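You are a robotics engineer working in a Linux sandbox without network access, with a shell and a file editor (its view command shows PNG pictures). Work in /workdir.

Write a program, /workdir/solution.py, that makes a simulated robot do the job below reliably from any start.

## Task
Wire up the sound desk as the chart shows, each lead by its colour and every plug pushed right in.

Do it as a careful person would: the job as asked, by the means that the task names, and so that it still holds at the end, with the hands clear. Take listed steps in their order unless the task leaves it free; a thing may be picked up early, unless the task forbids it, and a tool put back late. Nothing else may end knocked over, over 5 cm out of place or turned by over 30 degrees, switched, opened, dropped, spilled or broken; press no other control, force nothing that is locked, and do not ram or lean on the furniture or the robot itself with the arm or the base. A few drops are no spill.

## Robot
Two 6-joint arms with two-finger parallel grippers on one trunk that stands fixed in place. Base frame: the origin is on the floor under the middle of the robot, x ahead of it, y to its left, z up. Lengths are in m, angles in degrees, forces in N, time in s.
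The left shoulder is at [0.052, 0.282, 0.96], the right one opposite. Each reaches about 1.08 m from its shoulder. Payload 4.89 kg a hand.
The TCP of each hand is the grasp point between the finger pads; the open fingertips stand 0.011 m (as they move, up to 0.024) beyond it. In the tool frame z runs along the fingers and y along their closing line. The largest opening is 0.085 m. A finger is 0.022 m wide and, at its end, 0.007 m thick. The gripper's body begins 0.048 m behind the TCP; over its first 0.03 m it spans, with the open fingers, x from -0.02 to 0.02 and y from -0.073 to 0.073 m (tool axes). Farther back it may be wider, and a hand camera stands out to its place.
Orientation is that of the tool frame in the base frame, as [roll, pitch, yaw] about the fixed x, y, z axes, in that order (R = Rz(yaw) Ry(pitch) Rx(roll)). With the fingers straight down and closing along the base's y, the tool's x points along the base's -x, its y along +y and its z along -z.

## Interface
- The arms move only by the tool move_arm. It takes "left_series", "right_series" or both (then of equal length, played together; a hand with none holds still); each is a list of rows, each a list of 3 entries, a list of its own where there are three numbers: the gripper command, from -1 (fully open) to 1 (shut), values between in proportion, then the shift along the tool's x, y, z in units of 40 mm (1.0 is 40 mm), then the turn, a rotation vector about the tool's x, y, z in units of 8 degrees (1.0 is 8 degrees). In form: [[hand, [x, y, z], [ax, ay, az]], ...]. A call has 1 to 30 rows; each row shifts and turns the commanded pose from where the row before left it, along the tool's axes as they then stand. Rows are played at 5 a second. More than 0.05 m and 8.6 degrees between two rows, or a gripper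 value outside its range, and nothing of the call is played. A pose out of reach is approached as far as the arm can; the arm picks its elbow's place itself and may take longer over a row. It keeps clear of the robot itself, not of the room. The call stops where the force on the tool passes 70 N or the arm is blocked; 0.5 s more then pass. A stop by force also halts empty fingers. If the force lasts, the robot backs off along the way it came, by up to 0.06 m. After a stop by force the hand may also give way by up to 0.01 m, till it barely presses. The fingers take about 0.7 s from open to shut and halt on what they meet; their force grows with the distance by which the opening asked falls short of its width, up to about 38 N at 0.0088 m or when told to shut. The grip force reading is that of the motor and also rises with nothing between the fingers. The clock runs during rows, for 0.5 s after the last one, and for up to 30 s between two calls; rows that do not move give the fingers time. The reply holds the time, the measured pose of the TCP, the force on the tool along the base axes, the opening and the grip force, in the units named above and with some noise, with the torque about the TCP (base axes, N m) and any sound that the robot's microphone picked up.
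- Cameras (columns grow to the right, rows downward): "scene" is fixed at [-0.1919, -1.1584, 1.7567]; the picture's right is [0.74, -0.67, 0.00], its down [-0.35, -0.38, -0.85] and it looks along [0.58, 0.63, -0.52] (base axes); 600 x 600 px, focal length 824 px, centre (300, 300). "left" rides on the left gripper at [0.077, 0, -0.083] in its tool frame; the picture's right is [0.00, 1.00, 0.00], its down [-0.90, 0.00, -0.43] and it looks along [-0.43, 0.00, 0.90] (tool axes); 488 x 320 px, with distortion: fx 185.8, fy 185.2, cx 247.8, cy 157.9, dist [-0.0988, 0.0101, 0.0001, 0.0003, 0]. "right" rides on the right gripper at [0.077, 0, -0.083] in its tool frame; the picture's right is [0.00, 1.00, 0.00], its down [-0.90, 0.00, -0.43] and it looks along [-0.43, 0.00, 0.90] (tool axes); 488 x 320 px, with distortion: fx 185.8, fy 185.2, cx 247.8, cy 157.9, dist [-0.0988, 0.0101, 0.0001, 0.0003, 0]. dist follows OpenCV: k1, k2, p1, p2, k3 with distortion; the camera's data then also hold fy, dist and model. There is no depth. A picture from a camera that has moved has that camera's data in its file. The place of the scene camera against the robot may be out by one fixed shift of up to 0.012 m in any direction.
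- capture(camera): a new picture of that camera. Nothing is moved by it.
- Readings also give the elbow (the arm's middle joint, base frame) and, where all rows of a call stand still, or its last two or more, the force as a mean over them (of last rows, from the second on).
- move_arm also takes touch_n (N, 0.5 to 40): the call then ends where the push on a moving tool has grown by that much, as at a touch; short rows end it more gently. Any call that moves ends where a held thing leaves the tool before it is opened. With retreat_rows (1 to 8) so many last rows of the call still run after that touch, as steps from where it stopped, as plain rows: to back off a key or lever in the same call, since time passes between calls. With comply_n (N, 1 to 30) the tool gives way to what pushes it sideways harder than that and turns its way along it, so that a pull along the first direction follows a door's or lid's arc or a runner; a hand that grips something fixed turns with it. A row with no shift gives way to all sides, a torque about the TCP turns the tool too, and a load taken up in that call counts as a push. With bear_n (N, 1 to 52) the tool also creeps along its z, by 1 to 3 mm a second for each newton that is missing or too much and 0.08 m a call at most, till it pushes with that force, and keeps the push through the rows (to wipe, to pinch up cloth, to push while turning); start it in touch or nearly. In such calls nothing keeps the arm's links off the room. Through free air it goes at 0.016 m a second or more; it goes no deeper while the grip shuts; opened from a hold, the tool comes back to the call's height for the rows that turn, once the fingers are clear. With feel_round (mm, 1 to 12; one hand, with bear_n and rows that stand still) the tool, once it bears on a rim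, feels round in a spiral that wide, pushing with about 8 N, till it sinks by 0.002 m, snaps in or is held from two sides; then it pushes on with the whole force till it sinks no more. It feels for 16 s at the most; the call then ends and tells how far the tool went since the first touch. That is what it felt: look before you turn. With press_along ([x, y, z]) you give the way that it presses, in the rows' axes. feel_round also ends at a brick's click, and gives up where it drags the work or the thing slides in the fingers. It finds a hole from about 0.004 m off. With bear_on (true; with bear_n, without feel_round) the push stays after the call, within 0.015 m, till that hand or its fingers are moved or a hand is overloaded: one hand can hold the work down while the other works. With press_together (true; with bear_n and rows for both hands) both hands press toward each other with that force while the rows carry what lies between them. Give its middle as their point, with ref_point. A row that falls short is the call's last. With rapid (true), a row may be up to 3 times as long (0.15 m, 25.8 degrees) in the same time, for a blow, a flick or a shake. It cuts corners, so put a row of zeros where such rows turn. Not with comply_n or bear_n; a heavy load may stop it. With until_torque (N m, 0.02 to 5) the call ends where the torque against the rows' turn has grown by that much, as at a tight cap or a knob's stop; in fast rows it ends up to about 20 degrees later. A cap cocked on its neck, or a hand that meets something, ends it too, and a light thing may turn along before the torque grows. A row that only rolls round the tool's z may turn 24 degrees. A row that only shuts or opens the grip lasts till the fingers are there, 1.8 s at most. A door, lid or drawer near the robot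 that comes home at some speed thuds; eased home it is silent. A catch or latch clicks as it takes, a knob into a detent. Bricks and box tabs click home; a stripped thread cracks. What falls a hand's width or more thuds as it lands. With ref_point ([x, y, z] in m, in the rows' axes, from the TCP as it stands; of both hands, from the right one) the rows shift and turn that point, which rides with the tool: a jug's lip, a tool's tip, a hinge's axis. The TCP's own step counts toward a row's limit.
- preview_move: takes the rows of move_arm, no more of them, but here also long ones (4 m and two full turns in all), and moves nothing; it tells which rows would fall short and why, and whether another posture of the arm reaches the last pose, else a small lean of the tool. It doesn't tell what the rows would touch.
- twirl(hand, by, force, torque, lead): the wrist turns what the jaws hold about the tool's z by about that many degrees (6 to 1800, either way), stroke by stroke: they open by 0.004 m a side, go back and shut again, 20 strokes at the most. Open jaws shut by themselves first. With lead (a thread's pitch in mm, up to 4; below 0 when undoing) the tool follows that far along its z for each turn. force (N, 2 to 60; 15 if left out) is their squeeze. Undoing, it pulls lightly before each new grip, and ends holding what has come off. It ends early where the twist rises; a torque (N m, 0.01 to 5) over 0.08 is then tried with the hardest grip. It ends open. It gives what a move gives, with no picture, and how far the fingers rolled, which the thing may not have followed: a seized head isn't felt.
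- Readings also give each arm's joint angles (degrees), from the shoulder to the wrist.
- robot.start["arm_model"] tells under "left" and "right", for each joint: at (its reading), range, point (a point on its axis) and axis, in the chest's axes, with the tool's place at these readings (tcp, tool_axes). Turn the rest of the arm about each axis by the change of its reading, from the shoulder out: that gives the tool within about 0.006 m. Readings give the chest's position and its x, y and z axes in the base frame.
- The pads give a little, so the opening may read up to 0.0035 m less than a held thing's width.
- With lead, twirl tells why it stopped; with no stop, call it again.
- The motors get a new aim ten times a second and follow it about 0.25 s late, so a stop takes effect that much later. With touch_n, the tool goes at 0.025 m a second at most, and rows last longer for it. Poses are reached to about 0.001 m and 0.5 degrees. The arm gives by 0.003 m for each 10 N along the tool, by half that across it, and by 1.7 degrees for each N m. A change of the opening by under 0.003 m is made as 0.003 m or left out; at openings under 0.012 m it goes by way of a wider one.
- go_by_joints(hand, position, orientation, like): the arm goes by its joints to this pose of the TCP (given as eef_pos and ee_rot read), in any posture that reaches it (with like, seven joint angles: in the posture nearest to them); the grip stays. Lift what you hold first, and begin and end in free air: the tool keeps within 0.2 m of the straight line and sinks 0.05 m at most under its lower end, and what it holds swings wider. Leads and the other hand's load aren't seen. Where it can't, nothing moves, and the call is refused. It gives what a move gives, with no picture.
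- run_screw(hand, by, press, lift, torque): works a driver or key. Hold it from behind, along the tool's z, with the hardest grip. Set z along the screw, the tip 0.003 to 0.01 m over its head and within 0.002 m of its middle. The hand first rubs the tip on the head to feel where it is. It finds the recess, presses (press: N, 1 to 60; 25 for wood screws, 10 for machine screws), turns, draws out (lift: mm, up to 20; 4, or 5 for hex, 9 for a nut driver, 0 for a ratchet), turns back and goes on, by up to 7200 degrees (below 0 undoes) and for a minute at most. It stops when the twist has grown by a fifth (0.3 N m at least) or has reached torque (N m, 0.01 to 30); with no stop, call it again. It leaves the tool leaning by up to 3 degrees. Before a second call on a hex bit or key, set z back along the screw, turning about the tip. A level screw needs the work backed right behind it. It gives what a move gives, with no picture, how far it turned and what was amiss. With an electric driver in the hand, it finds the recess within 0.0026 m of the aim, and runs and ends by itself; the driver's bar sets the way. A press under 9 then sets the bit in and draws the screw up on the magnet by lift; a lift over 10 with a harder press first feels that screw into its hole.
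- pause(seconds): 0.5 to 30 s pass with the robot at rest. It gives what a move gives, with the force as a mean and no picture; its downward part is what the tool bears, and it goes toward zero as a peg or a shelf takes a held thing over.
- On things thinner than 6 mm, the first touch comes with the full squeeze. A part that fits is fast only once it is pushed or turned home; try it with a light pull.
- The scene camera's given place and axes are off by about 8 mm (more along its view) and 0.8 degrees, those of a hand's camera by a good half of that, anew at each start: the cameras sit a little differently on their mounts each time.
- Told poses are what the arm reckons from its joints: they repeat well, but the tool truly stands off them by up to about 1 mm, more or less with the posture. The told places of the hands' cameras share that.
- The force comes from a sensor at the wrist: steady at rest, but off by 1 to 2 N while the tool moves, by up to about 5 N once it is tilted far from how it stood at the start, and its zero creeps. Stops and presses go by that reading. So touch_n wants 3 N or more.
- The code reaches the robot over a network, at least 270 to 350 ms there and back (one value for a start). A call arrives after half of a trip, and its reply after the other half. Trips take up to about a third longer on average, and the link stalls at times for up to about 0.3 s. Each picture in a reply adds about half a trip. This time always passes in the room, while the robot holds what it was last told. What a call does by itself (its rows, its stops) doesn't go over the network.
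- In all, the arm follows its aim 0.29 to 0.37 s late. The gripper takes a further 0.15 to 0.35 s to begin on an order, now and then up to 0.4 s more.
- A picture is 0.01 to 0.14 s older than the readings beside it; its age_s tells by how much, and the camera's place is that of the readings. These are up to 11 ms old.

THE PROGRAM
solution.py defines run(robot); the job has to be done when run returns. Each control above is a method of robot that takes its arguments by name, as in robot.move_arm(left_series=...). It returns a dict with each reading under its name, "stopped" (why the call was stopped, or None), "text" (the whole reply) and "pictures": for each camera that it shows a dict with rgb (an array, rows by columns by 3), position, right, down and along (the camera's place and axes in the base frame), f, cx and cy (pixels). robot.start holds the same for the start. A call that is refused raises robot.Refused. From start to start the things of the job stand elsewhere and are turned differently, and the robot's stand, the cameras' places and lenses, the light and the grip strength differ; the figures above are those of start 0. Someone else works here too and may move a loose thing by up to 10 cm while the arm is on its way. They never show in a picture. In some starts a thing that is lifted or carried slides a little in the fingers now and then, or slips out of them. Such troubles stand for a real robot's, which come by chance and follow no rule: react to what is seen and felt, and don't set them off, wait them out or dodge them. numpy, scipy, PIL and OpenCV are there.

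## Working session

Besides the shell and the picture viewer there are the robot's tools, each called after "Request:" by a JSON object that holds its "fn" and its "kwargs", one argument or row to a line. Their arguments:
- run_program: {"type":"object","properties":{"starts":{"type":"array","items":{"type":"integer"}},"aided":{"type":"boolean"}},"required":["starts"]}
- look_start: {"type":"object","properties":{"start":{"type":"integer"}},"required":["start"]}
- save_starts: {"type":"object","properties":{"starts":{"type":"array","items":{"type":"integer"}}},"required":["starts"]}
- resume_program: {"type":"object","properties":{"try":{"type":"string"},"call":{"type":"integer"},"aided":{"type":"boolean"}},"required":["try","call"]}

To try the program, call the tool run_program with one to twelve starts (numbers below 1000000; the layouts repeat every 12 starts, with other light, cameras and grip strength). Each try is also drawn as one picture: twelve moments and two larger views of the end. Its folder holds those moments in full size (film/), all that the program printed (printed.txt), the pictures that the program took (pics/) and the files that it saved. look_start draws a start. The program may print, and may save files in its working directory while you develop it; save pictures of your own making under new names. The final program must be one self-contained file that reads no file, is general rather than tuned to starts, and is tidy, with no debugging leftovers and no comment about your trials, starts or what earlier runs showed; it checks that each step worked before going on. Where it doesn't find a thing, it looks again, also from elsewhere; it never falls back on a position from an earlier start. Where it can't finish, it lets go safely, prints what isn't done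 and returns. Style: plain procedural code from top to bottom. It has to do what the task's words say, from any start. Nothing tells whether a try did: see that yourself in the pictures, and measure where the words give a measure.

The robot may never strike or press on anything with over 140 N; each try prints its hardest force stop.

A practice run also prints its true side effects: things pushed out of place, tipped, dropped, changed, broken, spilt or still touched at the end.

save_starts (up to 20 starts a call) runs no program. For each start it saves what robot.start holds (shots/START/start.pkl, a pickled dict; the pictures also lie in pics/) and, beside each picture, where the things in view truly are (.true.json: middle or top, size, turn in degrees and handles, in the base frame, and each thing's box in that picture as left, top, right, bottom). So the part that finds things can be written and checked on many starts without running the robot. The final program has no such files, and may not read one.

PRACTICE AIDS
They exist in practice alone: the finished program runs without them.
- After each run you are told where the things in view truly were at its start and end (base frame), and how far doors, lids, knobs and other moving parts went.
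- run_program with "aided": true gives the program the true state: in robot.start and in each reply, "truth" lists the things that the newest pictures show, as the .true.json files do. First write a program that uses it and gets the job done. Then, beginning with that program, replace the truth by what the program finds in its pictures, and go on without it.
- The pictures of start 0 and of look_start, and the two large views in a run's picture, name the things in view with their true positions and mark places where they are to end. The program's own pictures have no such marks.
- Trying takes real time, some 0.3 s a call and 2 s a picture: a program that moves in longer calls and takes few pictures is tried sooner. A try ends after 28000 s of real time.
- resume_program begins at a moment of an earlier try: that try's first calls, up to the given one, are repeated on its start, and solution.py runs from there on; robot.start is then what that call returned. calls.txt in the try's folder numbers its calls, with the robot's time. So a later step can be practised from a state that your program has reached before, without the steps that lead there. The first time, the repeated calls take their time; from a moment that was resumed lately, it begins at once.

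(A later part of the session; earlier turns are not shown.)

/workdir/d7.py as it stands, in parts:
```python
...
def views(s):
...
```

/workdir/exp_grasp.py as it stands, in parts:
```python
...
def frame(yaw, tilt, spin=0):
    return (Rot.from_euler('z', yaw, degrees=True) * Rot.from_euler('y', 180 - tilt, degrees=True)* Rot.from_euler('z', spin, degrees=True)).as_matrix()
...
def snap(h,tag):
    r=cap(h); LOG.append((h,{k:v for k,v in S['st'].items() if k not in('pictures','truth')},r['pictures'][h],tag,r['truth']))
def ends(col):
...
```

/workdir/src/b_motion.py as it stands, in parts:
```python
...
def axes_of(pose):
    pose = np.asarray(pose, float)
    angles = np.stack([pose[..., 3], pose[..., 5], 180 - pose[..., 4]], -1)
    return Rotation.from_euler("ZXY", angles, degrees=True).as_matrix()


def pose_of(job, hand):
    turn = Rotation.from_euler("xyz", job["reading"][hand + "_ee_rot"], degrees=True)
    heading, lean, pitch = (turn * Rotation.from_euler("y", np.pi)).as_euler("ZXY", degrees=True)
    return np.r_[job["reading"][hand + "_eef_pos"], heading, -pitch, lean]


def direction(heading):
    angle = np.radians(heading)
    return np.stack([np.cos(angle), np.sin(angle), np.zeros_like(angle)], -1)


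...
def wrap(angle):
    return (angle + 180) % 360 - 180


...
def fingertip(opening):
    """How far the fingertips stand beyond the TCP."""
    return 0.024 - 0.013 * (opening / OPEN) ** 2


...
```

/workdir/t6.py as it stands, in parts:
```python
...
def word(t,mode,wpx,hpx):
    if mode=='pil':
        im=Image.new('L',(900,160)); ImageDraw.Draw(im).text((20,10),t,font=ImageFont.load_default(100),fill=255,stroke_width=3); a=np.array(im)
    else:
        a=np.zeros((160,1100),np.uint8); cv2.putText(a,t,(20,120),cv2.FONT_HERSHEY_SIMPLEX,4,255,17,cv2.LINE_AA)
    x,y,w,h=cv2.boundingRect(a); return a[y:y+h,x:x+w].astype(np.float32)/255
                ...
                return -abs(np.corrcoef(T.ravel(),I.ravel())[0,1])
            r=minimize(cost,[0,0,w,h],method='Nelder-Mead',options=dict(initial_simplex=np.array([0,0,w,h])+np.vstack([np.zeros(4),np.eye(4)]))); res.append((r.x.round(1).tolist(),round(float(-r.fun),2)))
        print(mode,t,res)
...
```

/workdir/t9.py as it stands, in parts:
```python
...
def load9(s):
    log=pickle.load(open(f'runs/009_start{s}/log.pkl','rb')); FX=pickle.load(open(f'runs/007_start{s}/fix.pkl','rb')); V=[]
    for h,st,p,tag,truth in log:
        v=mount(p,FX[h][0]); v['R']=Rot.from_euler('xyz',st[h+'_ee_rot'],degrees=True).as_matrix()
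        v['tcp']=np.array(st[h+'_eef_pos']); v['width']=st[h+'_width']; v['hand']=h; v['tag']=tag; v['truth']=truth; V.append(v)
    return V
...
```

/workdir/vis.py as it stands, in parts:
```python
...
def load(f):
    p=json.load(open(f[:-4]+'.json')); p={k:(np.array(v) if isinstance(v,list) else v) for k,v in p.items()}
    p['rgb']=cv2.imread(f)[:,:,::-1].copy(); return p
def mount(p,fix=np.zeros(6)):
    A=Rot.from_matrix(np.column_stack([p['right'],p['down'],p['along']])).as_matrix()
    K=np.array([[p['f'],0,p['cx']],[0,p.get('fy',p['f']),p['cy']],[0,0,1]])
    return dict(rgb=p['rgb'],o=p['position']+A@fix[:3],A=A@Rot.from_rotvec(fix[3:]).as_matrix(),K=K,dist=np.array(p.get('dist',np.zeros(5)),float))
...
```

```bash
cd /workdir && cat > t10.py <<'E'
from vis import *
import pickle
np.set_printoptions(linewidth=200,suppress=True,precision=2)
for s in (12,14,17,19):
  for hh in ('left','right'):
    A=[];B=[];T=[]
    for run in ('007','009'):
      for h,st,p,tag,truth in pickle.load(open(f'runs/{run}_start{s}/log.pkl','rb')):
        if h!=hh: continue
        R=Rot.from_euler('xyz',st[h+'_ee_rot'],degrees=True).as_matrix()
        A.append(np.c_[R,np.eye(3)]); B.append((p['position']-st[h+'_eef_pos'])*1000); T.append((tag,np.array(st[h+'_eef_pos']),np.array(st[h+'_ee_rot'])))
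    x=np.linalg.lstsq(np.vstack(A),np.hstack(B),rcond=None)[0]; r=np.hstack(B)-np.vstack(A)@x
    print(s,hh,x,r.reshape(-1,3).std(0))
    if s==14 and hh=='left':
        for a,b,t in zip(A,B,T): print('   ',t[0],t[1],t[2].round(),b-a[:,:3]@[77,0,-83])
E
python3 t10.py
```

```text
12 left [ 76.85   0.05 -83.3    0.63   1.08  -0.08] [0.15 0.26 0.26]
12 right [ 76.81  -0.17 -83.09   0.46   0.62  -0.32] [0.16 0.19 0.18]
14 left [ 76.85   0.05 -83.05  -1.25   0.2    0.11] [0.19 0.2  0.16]
    survey [0.75 0.2  0.96] [-180.   -5.  180.] [-0.72  0.53  0.05]
    survey [0.8  0.25 0.93] [180.  30. 150.] [-1.03  0.13 -0.06]
    survey [0.86 0.1  0.97] [-180.   45. -180.] [-1.16  0.26  0.16]
    survey [0.84 0.03 0.98] [156.  26. 124.] [-1.31 -0.06  0.21]
    survey [0.84 0.12 0.98] [-156.   26. -144.] [-1.15 -0.06  0.06]
    survey [0.78 0.   0.86] [ 180.   20. -180.] [-0.9   0.02  0.25]
    survey [0.78 0.12 0.86] [-180.   20.  180.] [-1.15  0.08  0.47]
    survey [0.78 0.24 0.86] [-180.   20. -180.] [-1.05 -0.07  0.17]
    over [0.75 0.2  0.95] [ 180.   -5. -180.] [-1.07  0.46  0.03]
    above [0.73 0.38 0.83] [180.   8. -80.] [-1.61 -0.05 -0.09]
    grip [0.73 0.38 0.77] [-180.    8.  -80.] [-1.12  0.47  0.42]
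    lift [0.73 0.38 0.83] [180.   8. -80.] [-1.37  0.38  0.43]
    c1 [0.66 0.25 0.83] [ 180.    8. -180.] [-0.9   0.44  0.44]
    c2 [0.76 0.15 0.84] [-180.    8.  180.] [-0.75 -0.15  0.32]
    c3 [0.62 0.38 0.82] [-180.    8.  -79.] [-1.23  0.3   0.08]
    over [0.75 0.2  0.95] [180.  -5. 180.] [-1.07  0.58  0.03]
    above [0.62 0.38 0.84] [180.   8. -93.] [-1.69  0.61  0.18]
    grip [0.62 0.38 0.77] [180.   8. -93.] [-1.13  0.19  0.43]
    lift [0.62 0.38 0.83] [180.   8. -94.] [-1.28  0.45  0.18]
    c1 [0.66 0.25 0.83] [-180.    8.  180.] [-1.2   0.37  0.43]
    c2 [0.76 0.15 0.84] [ 180.    8. -180.] [-1.05  0.29  0.13]
    c3 [0.62 0.38 0.82] [-180.    8.  -93.] [-0.99  0.5   0.13]
    over [0.75 0.2  0.95] [ 180.   -5. -180.] [-1.48  0.46  0.18]
    fingers [0.64 0.28 0.87] [ 180.    0. -180.] [-1.3  0.2  0.2]
    f24 [0.64 0.28 0.87] [ 180.    0. -180.] [-1.2  0.2  0.1]
    survey [0.78 0.28 0.86] [-180.   20. -180.] [-1.27  0.29  0.22]
    survey [0.78 0.14 0.86] [180.  20. 180.] [-1.34  0.29  0.49]
    survey [ 0.78 -0.    0.86] [-180.   20.  180.] [-1.26  0.4   0.04]
    survey [0.8  0.27 0.93] [180.  35. 150.] [-1.05  0.17 -0.03]
    survey [0.85 0.14 0.97] [-180.   52.  180.] [-1.29  0.17  0.28]
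    over [0.75 0.25 0.97] [ 180.   -6. -180.] [-1.24  0.33  0.13]
14 right [ 76.77  -0.14 -83.27  -0.55   0.4   -0.42] [0.14 0.23 0.17]
17 left [ 76.48  -0.01 -82.21   0.86  -0.38   0.16] [0.14 0.15 0.2 ]
17 right [ 76.87  -0.08 -83.     0.48  -0.3   -0.05] [0.2  0.22 0.29]
19 left [ 76.95  -0.08 -82.8   -0.01   1.04   0.36] [0.18 0.22 0.21]
19 right [ 76.19  -0.08 -81.27   0.24   0.51  -0.08] [0.15 0.23 0.19]
```

```bash
cd /workdir
cat > src/a_head.py <<'E'
"""Wire up the sound desk as its chart shows.

The hand cameras are calibrated, the boxes are found by their lettering and the chart is
read. Then, one plug at a time: look at the table, choose the easiest next step (plug a plug
in, or first move it to where it can be gripped), do it and check it.
"""
import re

import cv2
import numpy as np
from scipy.optimize import least_squares, minimize
from scipy.spatial.transform import Rotation

SIDE = {"left": 1, "right": -1}
OPEN = 0.085
E
cat > src/c_camera.py <<'E'


# ---------------------------------------------------------------- cameras

def snap(job, hand):
    """A picture of a hand's camera, together with the tool's pose."""
    picture = job["robot"].capture(camera=hand)["pictures"][hand]
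    pose = pose_of(job, hand)
    view = {"hand": hand, "rgb": picture["rgb"], "tcp": pose[:3], "tool": axes_of(pose),
            "opening": job["reading"][hand + "_width"], "dist": np.array(picture["dist"], float),
            "lens": np.array([[picture["f"], 0, picture["cx"]],
                              [0, picture["fy"], picture["cy"]], [0, 0, 1]])}
    if hand not in job["mount"]:
        axes = np.column_stack([picture["right"], picture["down"], picture["along"]])
        job["mount"][hand] = np.r_[view["tool"].T @ (picture["position"] - pose[:3]),
                                   Rotation.from_matrix(view["tool"].T @ axes).as_rotvec()]
    return mounted(view, job["mount"][hand])


def mounted(view, mount):
    """The view, with the camera at the given place and turn in the tool frame."""
    return dict(view, eye=view["tcp"] + view["tool"] @ mount[:3],
                axes=view["tool"] @ Rotation.from_rotvec(mount[3:]).as_matrix())


def project(view, points):
    local = (points - view["eye"]) @ view["axes"]
    x, y = np.moveaxis(local[..., :2] / np.maximum(local[..., 2:], 1e-3), -1, 0)
    k1, k2, p1, p2, k3 = view["dist"]
    r2 = np.minimum(x * x + y * y, 4)
    scale = 1 + r2 * (k1 + r2 * (k2 + r2 * k3))
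    bent = np.stack([x * scale + 2 * p1 * x * y + p2 * (r2 + 2 * x * x),
                     y * scale + 2 * p2 * x * y + p1 * (r2 + 2 * y * y)], -1)
    return bent * np.diag(view["lens"])[:2] + view["lens"][:2, 2]


def rays_of(view, pixels):
    """Camera-frame rays through the pixels."""
    flat = cv2.undistortPointsIter(np.reshape(pixels, (-1, 1, 2)).astype(float), view["lens"],
                                   view["dist"], None, None, (cv2.TERM_CRITERIA_COUNT, 20, 0))
    return np.c_[flat[:, 0], np.ones(len(flat))]


def sample(view, image, grid):
    """What an image of this view shows at a two-dimensional grid of points."""
    pixels = project(view, grid).astype(np.float32)
    return cv2.remap(image, pixels[..., 0], pixels[..., 1], cv2.INTER_LINEAR)


def blot(view, mask, corners):
    """Clear the outline of a convex body in the mask."""
    edges = np.linspace(corners[:, None], corners[None], 5).reshape(-1, 3)
    pixels = np.clip(project(view, edges), -2000, 2000).round().astype(np.int32)
    cv2.fillConvexPoly(mask, cv2.convexHull(pixels), 0)


def unhidden(view):
    """Mask of the pixels that the hand's own fingers leave free."""
    mask = np.ones(view["rgb"].shape[:2], np.float32)
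    half, tip = view["opening"] / 2, fingertip(view["opening"])
    for side in (1, -1):
        pad = corners_of((-0.013, 0.012), (half - 0.001, half + 0.012), (tip - 0.042, tip))
        link = np.r_[corners_of((-0.017, 0.017), (half + 0.003, half + 0.03), (tip - 0.038,)),
                     corners_of((-0.021, 0.021), (0, 0.08), (-0.085,))]
        palm = corners_of((-0.03, 0.021), (0, 0.04), (-0.09, -0.052))
        for part in (pad, link, palm):
            blot(view, mask, view["tcp"] + (part * [1, side, 1]) @ view["tool"].T)
    return mask


def corners_of(xs, ys, zs):
    return np.array([(x, y, z) for x in xs for y in ys for z in zs])


def matched_features(views):
    """Pairs of views and the rays along which both see the same feature."""
    sift, features, pairs = cv2.SIFT_create(contrastThreshold=0.02), [], []
    for view in views:
        grey = cv2.cvtColor(view["rgb"], cv2.COLOR_RGB2GRAY)
        grey = cv2.resize(grey, None, fx=2, fy=2, interpolation=cv2.INTER_CUBIC)
        mask = cv2.resize(unhidden(view).astype(np.uint8), None, fx=2, fy=2)
        spots, looks = sift.detectAndCompute(grey, mask)
        features.append((rays_of(view, cv2.KeyPoint_convert(spots) / 2 - 0.375), looks))
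    for i, (rays, looks) in enumerate(features):
        for j, (other_rays, other_looks) in enumerate(features[:i]):
            for best, second in cv2.BFMatcher().knnMatch(looks, other_looks, k=2):
                if best.distance < 0.7 * second.distance:
                    pairs.append((i, j, rays[best.queryIdx], other_rays[best.trainIdx]))
    return [np.array(column) for column in zip(*pairs)]


def triangulate(views, mount, pairs):
    """For each pair of rays: by how many pixels they miss each other, and where they meet."""
    placed = [mounted(view, mount) for view in views]
    eyes, axes = (np.array([view[key] for view in placed]) for key in ("eye", "axes"))
    i, j, a, b = pairs
    a, b = np.einsum("nij,nj->ni", axes[i], a), np.einsum("nij,nj->ni", axes[j], b)
    base, normal = eyes[j] - eyes[i], np.cross(a, b)
    slopes = np.c_[np.einsum("nji,nj->ni", axes[i], np.cross(b, base))[:, :2],
                   np.einsum("nji,nj->ni", axes[j], np.cross(base, a))[:, :2]]
    miss = views[0]["lens"][0, 0] * (normal * base).sum(1) / np.linalg.norm(slopes, axis=1)
    depth = (np.cross(base, b) * normal).sum(1) / (normal * normal).sum(1)
    return miss, eyes[i] + a * depth[:, None], depth
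E
cat > dev.py <<'E'
import glob,pickle,os,time
for f in sorted(glob.glob('/workdir/src/*.py')): exec(compile(open(f).read(),f,'exec'))
np.set_printoptions(linewidth=200,suppress=True,precision=2)
class Fake:
    def capture(self,camera): return {'pictures':{camera:self.p}}
def replay(run,job=None):
    job=job or dict(mount={}); job['robot']=Fake(); V=[]
    for h,st,p,tag,truth in pickle.load(open(f'/workdir/runs/{run}/log.pkl','rb')):
        job['robot'].p=p; job['reading']=st; v=snap(job,h); v['tag']=tag; v['truth']=truth; V.append(v)
    return job,V
E
cat > t11.py <<'E'
from dev import *
def edge(v,a,b,n):
    t=np.linspace(0,1,9)[:,None,None]; d=np.arange(-.008,.008,.0001)
    P=np.array(a)*(1-t)+np.array(b)*t+d[None,:,None]*np.array(n)
    g=sample(v,cv2.GaussianBlur(v['rgb'].astype(np.float32).max(2),(0,0),.8),P@v['tool'].T+v['tcp']); g=np.gradient(cv2.GaussianBlur(g,(15,1),0),axis=1)
    return np.median(d[g.argmax(1)])*1000
A=[];M={}
for s in range(12,24):
    job,V=replay(f'007_start{s}'); _,V9=replay(f'009_start{s}',job)
    for h in SIDE:
        W=[v for v in V if v['hand']==h and v['tag']=='survey']+[v for v in V9 if v['hand']==h and v['tag']=='survey'][3:]; m0=job['mount'][h]
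        pairs=matched_features(W); e,P,d=triangulate(W,m0,pairs); ok=(abs(e)<6)&(d>0.1)&(d<0.7); pairs=[p[ok] for p in pairs]
        m=least_squares(lambda m:triangulate(W,m,pairs)[0],m0,loss='cauchy',f_scale=0.3,x_scale=0.001).x; M[s,h]=m; r=[]
        for v in [v for v in V9 if v['hand']==h][:2]:
            v=mounted(v,m); w=v['opening']/2; tip=fingertip(2*w)
            for sg in (1,-1):
                r+=[edge(v,(.009,sg*(w+.0025),tip),(.009,sg*(w+.0055),tip),(0,0,1)),edge(v,(.004,sg*w,tip),(-.007,sg*w,tip),(0,-sg,0)),edge(v,(-.011,sg*w,tip-.008),(-.011,sg*w,tip-.03),(0,-sg,0))]
        A.append(r); print(s,h,(m-m0)*1000,np.array(r)[[0,1,4,6,7,10]])
print(np.mean(A,0),np.std(A,0),sep='\n'); pickle.dump(M,open('v/M.pkl','wb'))
E
python3 t11.py
```

```text
12 left [-2.98  2.22 -0.01  4.25 12.91  2.78] [-1.6 -1.3  0.4 -0.2 -1.3  0.6]
12 right [ -0.68  -0.32 -10.44  -4.75   0.89  -3.62] [-1.7 -0.7  0.1 -1.4 -0.6  0.3]
13 left [-2.   -2.58 -2.57 -9.26 10.87  9.07] [-1.  -0.9  0.2  0.2 -0.6  0.5]
13 right [-4.3  -3.87 -3.19  6.38 -3.02 -6.08] [-2.5 -1.1  0.4 -1.3 -0.7  0.3]
14 left [-2.13 -2.08 -1.93 -6.19  1.21 -6.34] [-1.3 -1.   0.5 -0.4 -0.9  0.6]
14 right [-5.12  0.19  1.44  6.1  -0.51  0.28] [-2.3 -0.5  0.1 -0.6 -0.4 -0. ]
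15 left [ 0.38  2.35  0.13  7.05  0.4  -4.74] [-1.8 -0.1 -0.  -0.4 -0.1  0.1]
15 right [ -3.83   1.41  -2.08 -10.56   8.45  -8.21] [-2.1 -0.8  0.4 -1.  -0.7  0.5]
16 left [ -2.05  -0.53   3.09  -5.53   3.32 -10.51] [-0.8 -0.6  0.3  1.3 -0.4  0.3]
16 right [ 3.39  3.76 -7.76 -0.    5.05 -2.22] [-1.3 -0.4  0.2  0.3 -0.6  0.2]
17 left [  5.93   6.72 -10.98  -1.99  -0.41  -1.5 ] [-1.2 -0.9  0.2 -0.1 -1.   0.5]
17 right [-3.84 -2.81 -1.1  -3.2  -2.49 -1.21] [-2.8 -0.5 -0.6 -0.6 -0.1 -0.6]
18 left [-3.02  0.63  1.83  4.68 -5.55 -9.13] [-1.6 -1.1  0.4 -0.5 -0.7  0.7]
18 right [  0.6    2.04 -10.5    9.72   5.41  -1.09] [-1.8 -0.1 -0.5 -0.5  0.1 -0.5]
19 left [ -7.96   3.26   8.89  10.76 -11.91  -0.27] [-1.5 -2.1  1.5  0.1 -1.7  1.9]
19 right [  4.53   5.87 -12.23   3.69   2.56  18.51] [-1.3 -0.6  0.1 -0.3 -0.7  0.3]
20 left [-2.37  5.33  0.62 -7.6  11.16 -9.71] [-1.4 -1.1  0.4 -0.2 -1.1  0.7]
20 right [-4.78 -0.42 -4.57  4.14 -1.27 -1.58] [-1.7 -0.4  0.4 -1.  -0.4  0.1]
21 left [-0.78  6.31  0.21  2.95  6.32 14.21] [-2.3 -0.6 -0.2 -0.9 -0.5  0.1]
21 right [-2.32  4.14 -9.9  -7.43  0.2   4.39] [-0.5  0.1 -0.1  0.3  0.1 -0. ]
22 left [-1.86  0.28 -3.51  0.64  2.85 14.59] [-1.7 -1.2  0.2 -0.3 -0.7  0.3]
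22 right [-1.51  4.16 -4.73 -0.05 -3.22  4.32] [-1.8 -1.1  0.2 -1.  -0.8  0.5]
23 left [ 1.17  3.15 -1.06  3.12  2.94 14.8 ] [-1.7 -0.8  0.2 -0.8 -0.7  0.4]
23 right [-4.24  3.21  0.04 -5.76  7.37  7.19] [-2.7 -0.8 -0.3 -1.1 -0.6 -0. ]
[-1.68 -0.78 -0.47 -1.62  0.19  0.57 -0.43 -0.63 -0.63 -0.5   0.32  0.39]
[0.55 0.45 0.48 0.58 0.39 0.43 0.6  0.4  0.41 0.62 0.46 0.45]
```

```bash
cd /workdir && cat >> src/c_camera.py <<'E'


def finger_misfit(view):
    """Find the edges of the open pads; returns how far a mount puts them off, in pixels."""
    grey = cv2.GaussianBlur(view["rgb"].max(2).astype(np.float32), (0, 0), 0.8)
    half, tip = view["opening"] / 2, fingertip(view["opening"])
    edges = [((0.009, half + 0.0025, tip - 0.0016), (0.009, half + 0.0055, tip - 0.0016), (0, 0, 1)),
             ((0.004, half + 0.0003, tip), (-0.007, half + 0.0003, tip), (0, -1, 0)),
             ((-0.011, half, tip - 0.008), (-0.011, half, tip - 0.03), (0, -1, 0))]
    offsets, marks = np.arange(-0.007, 0.007, 0.0001), []
    for edge in np.concatenate([np.array(edges) * [1, side, 1] for side in (1, -1)]):
        first, last, outward = edge @ view["tool"].T
        line = view["tcp"] + np.linspace(first, last, 9)
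        strip = sample(view, grey, line[:, None] + offsets[:, None] * outward)
        rise = np.gradient(cv2.GaussianBlur(strip, (15, 1), 0), axis=1).argmax(1)
        pixels = project(view, line + np.median(offsets[rise]) * outward)
        along = (pixels[-1] - pixels[0]) / np.linalg.norm(pixels[-1] - pixels[0])
        marks.append((line[4], pixels[4], [-along[1], along[0]]))
    points, pixels, across = (np.array(column) for column in zip(*marks))
    return lambda mount: ((project(mounted(view, mount), points) - pixels) * across).sum(1)


def calibrate(job, hand, views, finger_view):
    """Fit the camera's mount to its views and to its fingers; returns the points it saw."""
    mount = job["mount"][hand]
    pairs = matched_features(views)
    miss, _, depth = triangulate(views, mount, pairs)
    pairs = [column[(abs(miss) < 8) & (depth > 0.1) & (depth < 0.7)] for column in pairs]
    if len(pairs[0]) < 50:
        raise RuntimeError("too little is seen to calibrate the %s camera" % hand)

    def scene_misfit(mount):
        miss = triangulate(views, mount, pairs)[0]
        return miss / np.sqrt(np.hypot(0.3, miss))

    mount = least_squares(scene_misfit, mount, loss="cauchy", x_scale=0.001).x
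    fingers = finger_misfit(mounted(finger_view, mount))
    mount = least_squares(lambda mount: np.r_[scene_misfit(mount), np.repeat(fingers(mount), 40)],
                          mount, loss="cauchy", x_scale=0.001).x
    job["mount"][hand] = mount
    miss, points, _ = triangulate(views, mount, pairs)
    return points[abs(miss) < 0.6]
E
cat >> src/a_head.py <<'E'

# The boxes in the chart's order, sizes in mm: name and its printed width, the box's width and
# height, and for each socket its label, the label's width and height and its offset to the left.
BOXES = [
    ("RECEIVER", 57, 70, 66, [("OUT", 26.1, 9.1, 0)]),
    ("JINGLES", 58.3, 70, 68, [("OUT", 26.1, 9.1, 0)]),
    ("MIXER", 43.7, 178, 72, [("MIC", 21.7, 9.2, 63), ("LINE", 28.6, 9.2, 21),
                              ("LEFT", 32, 9.2, -21), ("RIGHT", 36.7, 8.9, -63)]),
    ("RECORDER", 77.8, 136, 72, [("LEFT", 32, 9.2, 42), ("RIGHT", 36.7, 8.9, 0),
                                 ("MONITOR", 36.4, 5.8, -42)]),
    ("SPEAKER", 65.5, 80, 136, [("INPUT", 36.4, 9.1, 0)]),
]
SOCKETS = [(box, index) for box in range(len(BOXES)) for index in range(len(BOXES[box][4]))]
BOX_DEPTH = 0.11
SOCKET_HEIGHT = 0.034
LABEL_ABOVE_SOCKET = 0.018
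NAME_BELOW_SOCKET = 0.0232

HUES = {"red": 3, "yellow": 46, "green": 131, "blue": 220, "purple": 273}
E
cat > src/d_boxes.py <<'E'


# ---------------------------------------------------------------- boxes and chart
# A box's place is [x, y, z, heading]: the middle of its face at socket height, and the
# way in which a plug goes in.

def on_face(place, left, up=0.0, deep=0.0):
    """Points given along a box's face, above its sockets and into the box."""
    left, up, deep = (np.asarray(value)[..., None] for value in (left, up, deep))
    return place[:3] + left * direction(place[3] + 90) + up * [0, 0, 1] + deep * direction(place[3])


def socket_at(job, socket):
    box, index = SOCKETS[socket]
    return on_face(job["places"][box], BOXES[box][4][index][3] / 1000)


def socket_name(socket):
    box, index = SOCKETS[socket]
    return "%s %s" % (BOXES[box][0], BOXES[box][4][index][0])


def lettering(box):
    """For each word on the box's face: a grid of places on the face, and the ink on them."""
    name, name_width, _, _, labels = BOXES[box]
    words = [(name, name_width, 9.6, 0, -NAME_BELOW_SOCKET)]
    words += [label + (LABEL_ABOVE_SOCKET,) for label in labels]
    patches = []
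    for text, width, height, left, up in words:
        ink = np.zeros((160, 1100), np.uint8)
        cv2.putText(ink, text, (20, 120), cv2.FONT_HERSHEY_SIMPLEX, 4, 255, 17, cv2.LINE_AA)
        x, y, w, h = cv2.boundingRect(ink)
        ink = cv2.resize(ink[y:y + h, x:x + w], (round(width * 10), round(height * 10)))
        ink = cv2.GaussianBlur(np.pad(ink, 20).astype(np.float32), (0, 0), 7)
        lefts, ups = np.meshgrid(*[(count - 1) / 2e4 - np.arange(count) / 1e4
                                   for count in ink.shape[::-1]])
        sign = -1 if name == "JINGLES" else 1
        patches.append([part[2::7, 2::7] for part in (lefts + left / 1000, ups + up, sign * ink)])
    return patches


def standard(values):
    values = values - values.mean()
    return values / (np.linalg.norm(values) + 1e-6)


def grey_of(view):
    """Brightness, with not-a-number where the fingers are."""
    return np.where(unhidden(view) > 0, view["rgb"].mean(2), np.nan).astype(np.float32)


def row_of_faces(points):
    """Place of the upright plane that holds most of the low points: the boxes' lettering."""
    low = points[points[:, 2] < np.percentile(points[:, 2], 3) + 0.075]
    best = []
    for heading in np.arange(-15, 15, 0.5):
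        depth = low @ direction(heading)
        near = abs(depth[:, None] - depth[::5]) < 0.002
        best.append((near.sum(0).max(), heading, low[near[:, near.sum(0).argmax()]]))
    _, heading, inside = max(best, key=lambda entry: entry[0])
    top = np.percentile(inside[:, 2], 80)
    return np.r_[inside[:, :2].mean(0), top - LABEL_ABOVE_SOCKET, heading]


def search_box(views, box, around, span, depths):
    """The place near another one where the views show most of the box's lettering."""
    patches, cell = lettering(box), 0.0007
    rise, reach = 14, round(span / cell)
    corners = [(round(-ups[0, 0] / cell) + 40, round(-lefts[0, 0] / cell) + 140)
               for lefts, ups, _ in patches]
    lefts, ups = np.meshgrid((reach + 140 - np.arange(2 * reach + 281)) * cell,
                             (rise + 40 - np.arange(2 * rise + 90)) * cell)
    greys, best = [np.nan_to_num(grey_of(view), nan=80) for view in views], []
    for deep in depths:
        grid = on_face(around, lefts, ups, deep)
        total = np.zeros((2 * rise + 1, 2 * reach + 1))
        for view, grey in zip(views, greys):
            flat = sample(view, grey, grid)
            for (row, column), (_, _, ink) in zip(corners, patches):
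                part = flat[row:row + 2 * rise + len(ink), column:column + 2 * reach + ink.shape[1]]
                total += np.maximum(cv2.matchTemplate(part, ink, cv2.TM_CCOEFF_NORMED), 0) ** 2
        row, column = np.unravel_index(total.argmax(), total.shape)
        best.append((total.max(), on_face(around, (reach - column) * cell, (rise - row) * cell, deep)))
    return np.r_[max(best, key=lambda entry: entry[0])[1], around[3]]


def fit_box(views, box, guess):
    """Refine a box's place on its lettering; returns it and how well the best words match."""
    words = []
    for view in views:
        grey = grey_of(view)
        for lefts, ups, ink in lettering(box):
            points = on_face(guess, lefts, ups)
            seen = sample(view, grey, points)
            distance = np.linalg.norm(points.mean((0, 1)) - view["eye"])
            if distance < 0.33 and seen.min() > 0:
                words.append((view, np.nan_to_num(grey), lefts, ups, standard(ink), distance ** -3))
    if len(words) < 2:
        return guess, 0.0

    def matches(place):
        return np.array([(standard(sample(view, grey, on_face(place, lefts, ups))) * ink).sum()
                         for view, grey, lefts, ups, ink, _ in words])

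    weights = np.array([word[-1] for word in words])
    steps = np.vstack([np.zeros(4), np.diag([0.001, 0.001, 0.001, 2.0])])
    place = minimize(lambda place: -np.average(np.maximum(matches(place), 0) ** 3, weights=weights),
                     guess, method="Nelder-Mead",
                     options={"initial_simplex": guess + steps, "xatol": 0.05, "fatol": 1e-4}).x
    return place, np.sort(matches(place))[-2:].mean()


def colour_maps(rgb, white):
    """For each lead colour, how fully each pixel shows it, from 0 to 1."""
    smooth = cv2.GaussianBlur(rgb.astype(np.float32), (0, 0), 0.5) / np.float32(white)
    hue, _, value = cv2.split(cv2.cvtColor(smooth, cv2.COLOR_RGB2HSV))
    strength = np.clip(((value - smooth.min(2)) / (value + 0.1) - 0.1) / 0.3, 0, 1)
    return {colour: strength * np.clip((26 - abs(wrap(hue - own))) / 8, 0, 1)
            for colour, own in HUES.items()}


def read_chart(job, views, points):
    """The lead colour of each socket, from where the chart's lines run down side by side."""
    middle = job["places"][2]
    behind = points[((points - middle[:3]) @ direction(middle[3]) > BOX_DEPTH + 0.02)
                    & (points[:, 2] > middle[2] + 0.02)]
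    if len(behind) < 20:
        return None
    terms = np.c_[np.ones(len(behind)), behind[:, 1:] - np.median(behind[:, 1:], axis=0)]
    plane = least_squares(lambda plane: terms @ plane - behind[:, 0],
                          [np.median(behind[:, 0]), 0, 0.5], loss="cauchy", f_scale=0.003).x
    ys, zs = np.meshgrid(np.arange(0.28, -0.28, -0.001), np.arange(-0.13, 0.13, 0.002))
    grid = np.stack([plane[0] + plane[1] * ys + plane[2] * zs, ys, zs], -1)
    grid[..., 1:] += np.median(behind[:, 1:], axis=0)
    colours, votes = list(HUES), []
    for view in views:
        middle_of_card = sample(view, view["rgb"], grid[30:-30, 180:-180]).reshape(-1, 3)
        white = np.median(middle_of_card[np.argsort(middle_of_card.min(1))[-3000:]], axis=0)
        maps = colour_maps(view["rgb"], white)
        flat = np.stack([sample(view, maps[colour] * unhidden(view), grid) for colour in colours])
        for row in np.moveaxis(flat, 1, 0):
            ends = np.flatnonzero(np.diff(np.r_[0, row.max(0) > 0.35, 0])).reshape(-1, 2)
            lines = [colours[row[:, a:b].sum(1).argmax()] for a, b in ends if 2 <= b - a <= 12]
            if sorted(lines) == sorted(colours * 2):
                votes.append(tuple(lines))
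    reading = max(votes, key=votes.count, default=None)
    return reading if votes.count(reading) >= 4 else None
E
cat > t12.py <<'E'
from dev import *
M=pickle.load(open('v/M.pkl','rb')); E={}
NAMES=['wireless receiver','jingle player','audio mixer','audio recorder','studio speaker']
for s in range(12,24):
    t0=time.process_time()
    job,V=replay(f'009_start{s}'); pts=[]
    for h in SIDE:
        W=[v for v in V if v['hand']==h]; pts.append(calibrate(job,h,W[2:],W[0]))
    V=[mounted(v,job['mount'][v['hand']]) for v in V]; pts=np.vstack(pts); t1=time.process_time()
    row=row_of_faces(pts); T={t['name']:t for v in V for t in v['truth']}
    F=V[4:10]; job['places']=[]; o=''
    for b in range(5):
        g=search_box(F,b,row,0.42,np.arange(-0.036,0.01,0.004)); p,q=fit_box(F,b,g); job['places'].append(p)
        t=T.get(NAMES[b])
        if t:
            hd=t['yaw']+90; tr=np.r_[np.array(t['centre'][:2])-0.055*direction(hd)[:2],0.774,hd]; e=(p-tr)*[1e3,1e3,1e3,1]; E.setdefault(b,[]).append(e); o+=f' {e.round(1)} {q:.2f}'
    t2=time.process_time()
    ch=read_chart(job,V[10:14],pts)
    print(s,row.round(3).tolist(),o,''.join(c[0] for c in ch) if ch else None,'t',round(t1-t0,1),round(t2-t1,1),round(time.process_time()-t2,1))
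    print('    ',[((job['mount'][h]-M[s,h])*1000).round(1) for h in SIDE])
    job.pop('robot'); pickle.dump((job,pts),open(f'runs/009_start{s}/job.pkl','wb'))
for b in E: print(b,np.mean(E[b],0),np.std(E[b],0))
E
python3 t12.py | sed 's/array//g'
```

```text
12 [0.864, -0.061, 0.735, 0.0]  [  10.  -225.2  -40.1   -5.2] 0.63 [ -0.7 -20.8 -40.5  -0.4] 0.59 [  1.  277.9 -39.8   3.1] 0.62 ygygbrbrpp t 1.7 3.7 0.1
     [([-0.5, -0.9,  0.3,  0.6,  1.2,  1.6]), ([ 0.2, -0.6, -0. , -1.1,  0.2, -0.1])]
13 [0.865, -0.028, 0.777, 0.0]  [-0.4 -0.2  0.7  0.3] 0.91 [-0.4  0.1  0.4  0.1] 0.91 [ 0.1  0.4 -0.1 -0.3] 0.87 ygygbrbrpp t 2.0 3.6 0.1
     [([-0.4, -0.3,  0.3,  0.4, -2. ,  1.7]), ([ 0.3, -0.9,  0.1,  0.4,  0.9, -1. ])]
14 [0.865, 0.013, 0.777, 0.0]  [   3.9 -388.3    1.3   -5.5] 0.69 [-0.2 -0.4  1.6 -0.3] 0.93 [ 0.  -0.2  1.3 -0.2] 0.93 [0.1 0.1 0.5 0.1] 0.88 [ 19.  120.8   0.6  -3.1] 0.72 ygygbrbrpp t 1.7 3.8 0.1
     [([-0.3, -0.7, -0.1,  1.2,  0. ,  1. ]), ([ 0.1,  0. , -0.3,  5.3,  1. ,  0.3])]
15 [0.865, 0.121, 0.776, 0.0]  [-0.2 -0.7  1.6 -0.2] 0.85 [-0.7 -0.7  1.2 -0. ] 0.94 [-0.4 -0.3  0.9 -0.1] 0.94 ygygbrbrpp t 2.1 3.9 0.1
     [([ 0.5, -0.5, -0.3, -2.6,  1.7, -1.1]), ([ 0.6, -0.1, -0.3,  3. , -2.1,  2.4])]
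16 [0.865, -0.023, 0.777, 0.0]  [ 0.3 -0.3  1.4  0.2] 0.95 [ 0.4 -0.8  1.4 -0.3] 0.95 [ 0.5 -0.5  1.2  0.3] 0.91 ygygbrbrpp t 2.2 3.9 0.1
     [([-0.3, -0.3, -0.1, -0.2, -2.8, -0.8]), ([ 0.3, -0.7, -0. , -4.3, -0.6, -1.7])]
17 [0.865, -0.07, 0.776, 0.0]  [ 0.3  0.9  0.2 -0.2] 0.91 [ 1.3 -0.5 -0.   0.1] 0.89 [ 1.1 -0.4  0.1 -0.3] 0.84 ygygbrbrpp t 1.8 3.8 0.1
     [([-0.2, -0.3,  0.3,  1.1, -2.1,  1.3]), ([-0.2,  0.5,  0.5,  5. , -1.2, -0.9])]
18 [0.864, -0.028, 0.777, 0.0]  [0.3 0.  0.6 0. ] 0.93 [ 0.7 -0.4  0.4  0.1] 0.92 [ 0.7 -0.2  0.4 -0.3] 0.88 ygygbrbrpp t 1.9 4.1 0.1
     [([ 0.2, -0.5,  0.2,  1. , -2.9,  0.7]), ([ 0.3, -0.1, -0. , -1.8,  1. , -1.2])]
19 [0.865, 0.033, 0.776, 0.0]  [ 0.3 -0.4  0.4 -0.2] 0.92 [ 0.1 -0.2  1.2  0.1] 0.92 [-0.2 -0.3  0.9  0.3] 0.89 ygygbrbrpp t 2.0 4.4 0.1
     [([ 0.1, -2.1, -0. , -2.3,  1.8,  0.2]), ([-0.1, -0.5, -0. , -1.2, -0.1, -1.5])]
20 [0.865, -0.043, 0.777, 0.0]  [ 0.1 -0.5  1.1 -0. ] 0.93 [ 0.2 -0.6  1.5 -0.2] 0.92 [ 0.1 -0.2  1.6 -0.2] 0.89 ygygbrbrpp t 2.1 4.1 0.1
     [([-0.2, -0.8,  0.1, -0.1,  0.2,  0.7]), ([ 0.4, -0.2, -1. ,  2. , -1.1, -0.6])]
21 [0.865, -0.025, 0.777, 0.0]  [ 0.4 -0.3  1.  -0.5] 0.90 [ 0.9 -1.   0.3 -0. ] 0.93 [ 0.5 -1.   0.6 -0.2] 0.88 ygygbrbrpp t 1.9 4.0 0.1
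     [([ 0.2, -0.3,  0.1,  0.7,  1.6,  0.6]), ([-0.3, -0.1, -0.7,  0.8,  1.8, -1.3])]
22 [0.866, 0.067, 0.778, 0.0]  [ 0.3 -1.2  2.3 -0.1] 0.88 [-0.6 -1.   2.3 -0.4] 0.90 [ 0.4 -0.1  0.9  0.1] 0.92 ygygbrbrpp t 2.1 4.2 0.1
     [([ 0.1, -0.5,  0.4, -0.4, -2.5,  0.9]), ([ 0.3, -0.7,  0.5, -2.1, -1.2,  0.1])]
23 [0.865, -0.137, 0.777, 0.0]  [-0.2 -1.  -0.4  0.3] 0.94 [ 0.8 -0.1  2.2 -0. ] 0.95 [ 0.2 -0.5  2.5 -0.2] 0.93 [-0.8  0.7  3.2 -0.2] 0.89 ygygbrbrpp t 2.4 4.1 0.2
     [([ 0.1, -0.6, -0.1,  0.2,  1.5, -0.1]), ([ 0.5, -0.2,  0.4, -0.1, -0.5,  0.6])]
0 [   2.88 -122.78   -7.59   -2.2 ] [  3.85 158.83  16.26   2.56]
3 [ 0.1  -2.32 -2.76 -0.06] [ 0.63  5.86 11.97  0.2 ]
4 [ 1.83 33.07 -2.46 -0.08] [ 5.2  81.   11.3   1.29]
2 [ 0.14 -0.36  0.91 -0.06] [0.26 0.27 0.36 0.19]
1 [ 0.2  -0.55  1.82 -0.1 ] [0.37 0.39 0.39 0.18]
```

```bash
cd /workdir && cat > t13.py <<'E'
from dev import *
A=[]
for s in range(12,18):
    job,V=replay(f'007_start{s}'); _,V9=replay(f'009_start{s}',job)
    for h in SIDE:
        W=[v for v in V if v['hand']==h and v['tag']=='survey']+[v for v in V9 if v['hand']==h and v['tag']=='survey'][3:]; m0=job['mount'][h]
        pairs=matched_features(W); e,P,d=triangulate(W,m0,pairs); ok=(abs(e)<6)&(d>0.1)&(d<0.7); pairs=[p[ok] for p in pairs]
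        v0=dict(W[0],eye=np.zeros(3),axes=np.eye(3)); px=[project(v0,pairs[2]),project(v0,pairs[3])]
        def f(m):
            v=dict(v0,lens=v0['lens']+[[m[8],0,m[6]],[0,m[9],m[7]],[0,0,0]]); return triangulate(W,m[:6],pairs[:2]+[rays_of(v,p) for p in px])[0]
        m=least_squares(f,np.r_[m0,0.01,0.01,0.01,0.01],loss='cauchy',f_scale=0.3,x_scale=[0.001]*6+[.3]*4).x; A.append(m[6:]); print(s,h,m[6:],W[0]['lens'].ravel()[[0,2,4,5]])
print(np.mean(A,0),np.std(A,0))
E
python3 t13.py
```

```text
12 left [-1.08  0.    0.07  0.14] [185.8 247.8 185.2 157.9]
12 right [-0.59 -0.78  0.45  0.23] [185.8 247.8 185.2 157.9]
13 left [-0.47 -0.65  0.16  0.32] [185.8 247.8 185.2 157.9]
13 right [-0.63 -0.72  0.97  0.41] [185.8 247.8 185.2 157.9]
14 left [-1.18 -0.05  0.52  0.24] [185.8 247.8 185.2 157.9]
14 right [-0.32 -0.82  0.8   0.87] [185.8 247.8 185.2 157.9]
15 left [-0.42 -0.48  0.94  1.03] [185.8 247.8 185.2 157.9]
15 right [-0.32 -1.17 -1.25  0.06] [185.8 247.8 185.2 157.9]
16 left [-0.87 -0.34  0.08  0.27] [185.8 247.8 185.2 157.9]
16 right [-0.45 -0.91  0.58  0.54] [185.8 247.8 185.2 157.9]
17 left [-0.57  0.21  0.33  0.4 ] [185.8 247.8 185.2 157.9]
17 right [-0.08 -0.18  0.39  0.34] [185.8 247.8 185.2 157.9]
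[-0.58 -0.49  0.34  0.4 ] [0.31 0.4  0.56 0.27]
```

```bash
cd /workdir && python3 - <<'E'
import re
p='src/c_camera.py'; s=open(p).read()
s=s.replace('''picture["cx"]],
                              [0, picture["fy"], picture["cy"]], [0, 0, 1]])}''','''picture["cx"] - 0.5],
                              [0, picture["fy"], picture["cy"] - 0.5], [0, 0, 1]])}''')
open(p,'w').write(s)
p='src/d_boxes.py'; s=open(p).read()
a=s.index('def row_of_faces'); b=s.index('def colour_maps')
s=s[:a]+'''def row_of_faces(points):
    """Place of the upright plane that holds most of the points: the boxes' lettering."""
    best = []
    for heading in np.arange(-15, 15, 0.5):
        depth = points @ direction(heading)
        near = abs(depth[:, None] - depth[::5]) < 0.002
        best.append((near.sum(0).max(), heading, points[near[:, near.sum(0).argmax()]]))
    _, heading, inside = max(best, key=lambda entry: entry[0])
    labels = np.percentile(inside[:, 2], 60)
    return np.r_[inside[:, :2].mean(0), labels - LABEL_ABOVE_SOCKET, heading, 0]


def search_box(views, box, around, span, depths):
    """The most likely places of a box's lettering, up to a span beside a given place."""
    patches, cell = lettering(box), 0.0007
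    rise, reach = 14, round(span / cell)
    lefts, ups = np.meshgrid((reach + 140 - np.arange(2 * reach + 281)) * cell,
                             (rise + 40 - np.arange(2 * rise + 90)) * cell)
    greys = [np.nan_to_num(grey_of(view), nan=80) for view in views]
    scores = np.zeros((len(depths), 2 * rise + 1, 2 * reach + 1))
    for score, deep in zip(scores, depths):
        grid = on_face(around, lefts, ups, deep)
        flats = [sample(view, grey, grid) for view, grey in zip(views, greys)]
        for word_lefts, word_ups, ink in patches:
            row, column = 40 - round(word_ups[0, 0] / cell), 140 - round(word_lefts[0, 0] / cell)
            part = np.s_[row:row + 2 * rise + len(ink), column:column + 2 * reach + ink.shape[1]]
            matches = [cv2.matchTemplate(flat[part], ink, cv2.TM_CCOEFF_NORMED) for flat in flats]
            score += np.sort(matches, axis=0)[-2:].mean(0)
    guesses = []
    for _ in range(3):
        layer, row, column = np.unravel_index(scores.argmax(), scores.shape)
        point = on_face(around, (reach - column) * cell, (rise - row) * cell, depths[layer])
        guesses.append(np.r_[point, around[3:]])
        scores[:, :, max(column - 6, 0):column + 7] = -9
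    return guesses


def fit_box(views, box, guess):
    """Refine a box's place on its lettering; returns how well that matches, and the place."""
    words, patches = [], lettering(box)
    for view in views:
        grey = grey_of(view)
        for lefts, ups, ink in patches:
            points = on_face(guess, lefts, ups)
            distance = np.linalg.norm(points.mean((0, 1)) - view["eye"])
            if distance < 0.35 and sample(view, grey, points).min() > 0:
                words.append((view, np.nan_to_num(grey), lefts, ups, standard(ink), distance ** -3))
    if len(words) < 2:
        return 0.0, guess
    units = np.array([0.001, 0.001, 0.001, 2, 1])

    def match(change):
        place = guess + change * units
        matches = [(standard(sample(view, grey, on_face(place, lefts, ups))) * ink).sum()
                   for view, grey, lefts, ups, ink, _ in words]
        return np.average(np.maximum(matches, 0) ** 3, weights=[word[-1] for word in words])

    best = minimize(lambda change: -match(change), np.zeros(5), method="Nelder-Mead", options={
        "initial_simplex": np.eye(6, 5), "xatol": 0.05, "fatol": 1e-4, "maxfev": 400})
    return np.cbrt(-best.fun), guess + best.x * units


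def locate_box(views, box, around, span, depths):
    """The box's place if the views show it near another place, else None."""
    for guess in search_box(views, box, around, span, depths):
        match, place = fit_box(views, box, guess)
        if match > 0.72:
            return place
    return None


'''+s[b:]
s=s.replace('''# A box's place is [x, y, z, heading]: the middle of its face at socket height, and the
# way in which a plug goes in.''','''# A box's place is [x, y, z, heading, roll]: the middle of its face at socket height, the
# way in which a plug goes in, and how far its left side is raised.''')
s=s.replace('''    left, up, deep = (np.asarray(value)[..., None] for value in (left, up, deep))
    return place[:3] + left * direction(place[3] + 90) + up * [0, 0, 1] + deep * direction(place[3])''','''    axes = Rotation.from_euler("ZX", place[3:], degrees=True).as_matrix()
    return place[:3] + np.stack(np.broadcast_arrays(deep, left, up), -1) @ axes.T''')
open(p,'w').write(s)
s=open('t12.py').read()
s=s.replace("g=search_box(F,b,row,0.42,np.arange(-0.036,0.01,0.004)); p,q=fit_box(F,b,g); job['places'].append(p)","G=search_box(F,b,row,0.42,np.arange(-0.036,0.01,0.004)); R=[fit_box(F,b,g) for g in G]; q,p=max(R,key=lambda r:r[0]); job['places'].append(p); qs.append([round(float(r[0])*100) for r in R])")
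s=s.replace("o=''","o=''; qs=[]").replace("0.774,hd]","0.774,hd,0]").replace("1e3,1]","1e3,1,1]").replace("o+=f' {e.round(1)} {q:.2f}'","o+=f' {b}:{e.round(1)}' if abs(e[:3]).max()>1.6 or abs(e[3:]).max()>1 else ''")
s=s.replace("print('    ',[((job['mount'][h]-M[s,h])*1000).round(1) for h in SIDE])","print('   ',qs)")
s=s.replace("T={t['name']:t for v in V for t in v['truth']}","T={t['name']:t for v in V+replay(f'007_start{s}')[1][:16] for t in v['truth']}")
open('t12.py','w').write(s)
E
python3 t11.py | tail -2; python3 t12.py | sed 's/array//g'
```

```text
[-1.07 -0.38 -0.28 -1.03 -0.06  0.09  0.22 -0.32 -0.35  0.16  0.05  0.03]
[0.52 0.41 0.44 0.57 0.38 0.4  0.57 0.37 0.39 0.6  0.44 0.41]
12 [0.864, -0.101, 0.775, -0.5, 0.0]  ygygbrbrpp t 1.9 7.4 0.1
    [[81, 64, 65], [80, 60, 56], [87, 87, 87], [87, 87, 87], [88, 88, 89]]
13 [0.865, -0.025, 0.775, 0.0, 0.0]  ygygbrbrpp t 2.3 7.3 0.1
    [[82, 76, 59], [79, 79, 79], [84, 83, 84], [86, 87, 86], [88, 58, 87]]
14 [0.865, 0.021, 0.775, 0.0, 0.0]  1:[-0.1 -0.   1.7  0.3  0.9] 4:[ 0.1 -1.4  2.7 -0.2 -2.7] ygygbrbrpp t 1.7 7.7 0.1
    [[81, 62, 59], [75, 48, 51], [78, 78, 79], [81, 80, 81], [59, 84, 63]]
15 [0.865, 0.126, 0.774, 0.0, 0.0]  1:[-0.1 -0.5  1.6  0.5  0.5] ygygbrbrpp t 2.2 7.2 0.1
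    [[90, 90, 51], [85, 54, 83], [88, 88, 88], [90, 56, 53], [89, 89, 88]]
16 [0.865, -0.039, 0.775, 0.0, 0.0]  ygygbrbrpp t 2.4 7.8 0.1
    [[87, 87, 83], [84, 85, 86], [89, 89, 88], [85, 84, 85], [87, 64, 87]]
17 [0.865, -0.061, 0.774, 0.0, 0.0]  ygygbrbrpp t 1.9 7.3 0.1
    [[82, 53, 56], [79, 59, 55], [84, 84, 84], [83, 83, 82], [83, 83, 83]]
18 [0.865, -0.014, 0.775, 0.0, 0.0]  ygygbrbrpp t 2.0 7.3 0.1
    [[85, 58, 61], [82, 81, 60], [86, 86, 87], [86, 86, 85], [88, 74, 40]]
19 [0.865, 0.03, 0.775, 0.0, 0.0]  ygygbrbrpp t 2.0 7.8 0.1
    [[83, 84, 84], [84, 60, 84], [83, 83, 83], [83, 79, 83], [86, 54, 83]]
20 [0.865, -0.04, 0.776, 0.0, 0.0]  4:[0.  0.  1.9 0.2 0.3] ygygbrbrpp t 2.1 7.6 0.1
    [[85, 60, 53], [82, 62, 60], [87, 87, 87], [85, 85, 84], [87, 88, 54]]
21 [0.865, -0.03, 0.775, 0.0, 0.0]  ygygbrbrpp t 1.9 7.3 0.1
    [[83, 57, 82], [80, 60, 57], [86, 86, 86], [85, 85, 85], [86, 88, 88]]
22 [0.866, 0.071, 0.776, 0.0, 0.0]  1:[ 1.2 -1.   2.   0.5  0.7] 2:[ 0.4 -1.3  2.4 -0.4 -0. ] ygygbrbrpp t 2.0 7.0 0.1
    [[89, 89, 54], [85, 85, 46], [84, 84, 84], [76, 76, 47], [80, 80, 79]]
23 [0.865, -0.14, 0.775, 0.0, 0.0]  1:[1.1 0.2 2.3 0.3 0.6] 2:[ 0.8 -0.4  2.4  0.3  0.2] 3:[ 0.5 -0.3  2.6 -0.3 -0.1] 4:[-0.1  0.4  3.   0.   0.5] ygygbrbrpp t 2.3 6.9 0.1
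    [[80, 59, 61], [71, 47, 71], [78, 64, 66], [86, 87, 59], [87, 87, 87]]
0 [ 0.26 -0.04  0.78 -0.28  0.  ] [0.33 0.48 0.49 0.31 0.2 ]
1 [0.13 0.02 1.29 0.36 0.63] [0.61 0.53 0.59 0.14 0.11]
2 [ 0.27 -0.3   1.13  0.06  0.18] [0.4  0.48 0.69 0.21 0.11]
3 [ 0.37 -0.24  1.03  0.13  0.08] [0.51 0.39 0.66 0.22 0.16]
4 [ 0.19 -0.09  1.25  0.32  0.3 ] [0.62 0.56 0.85 0.37 0.93]
```

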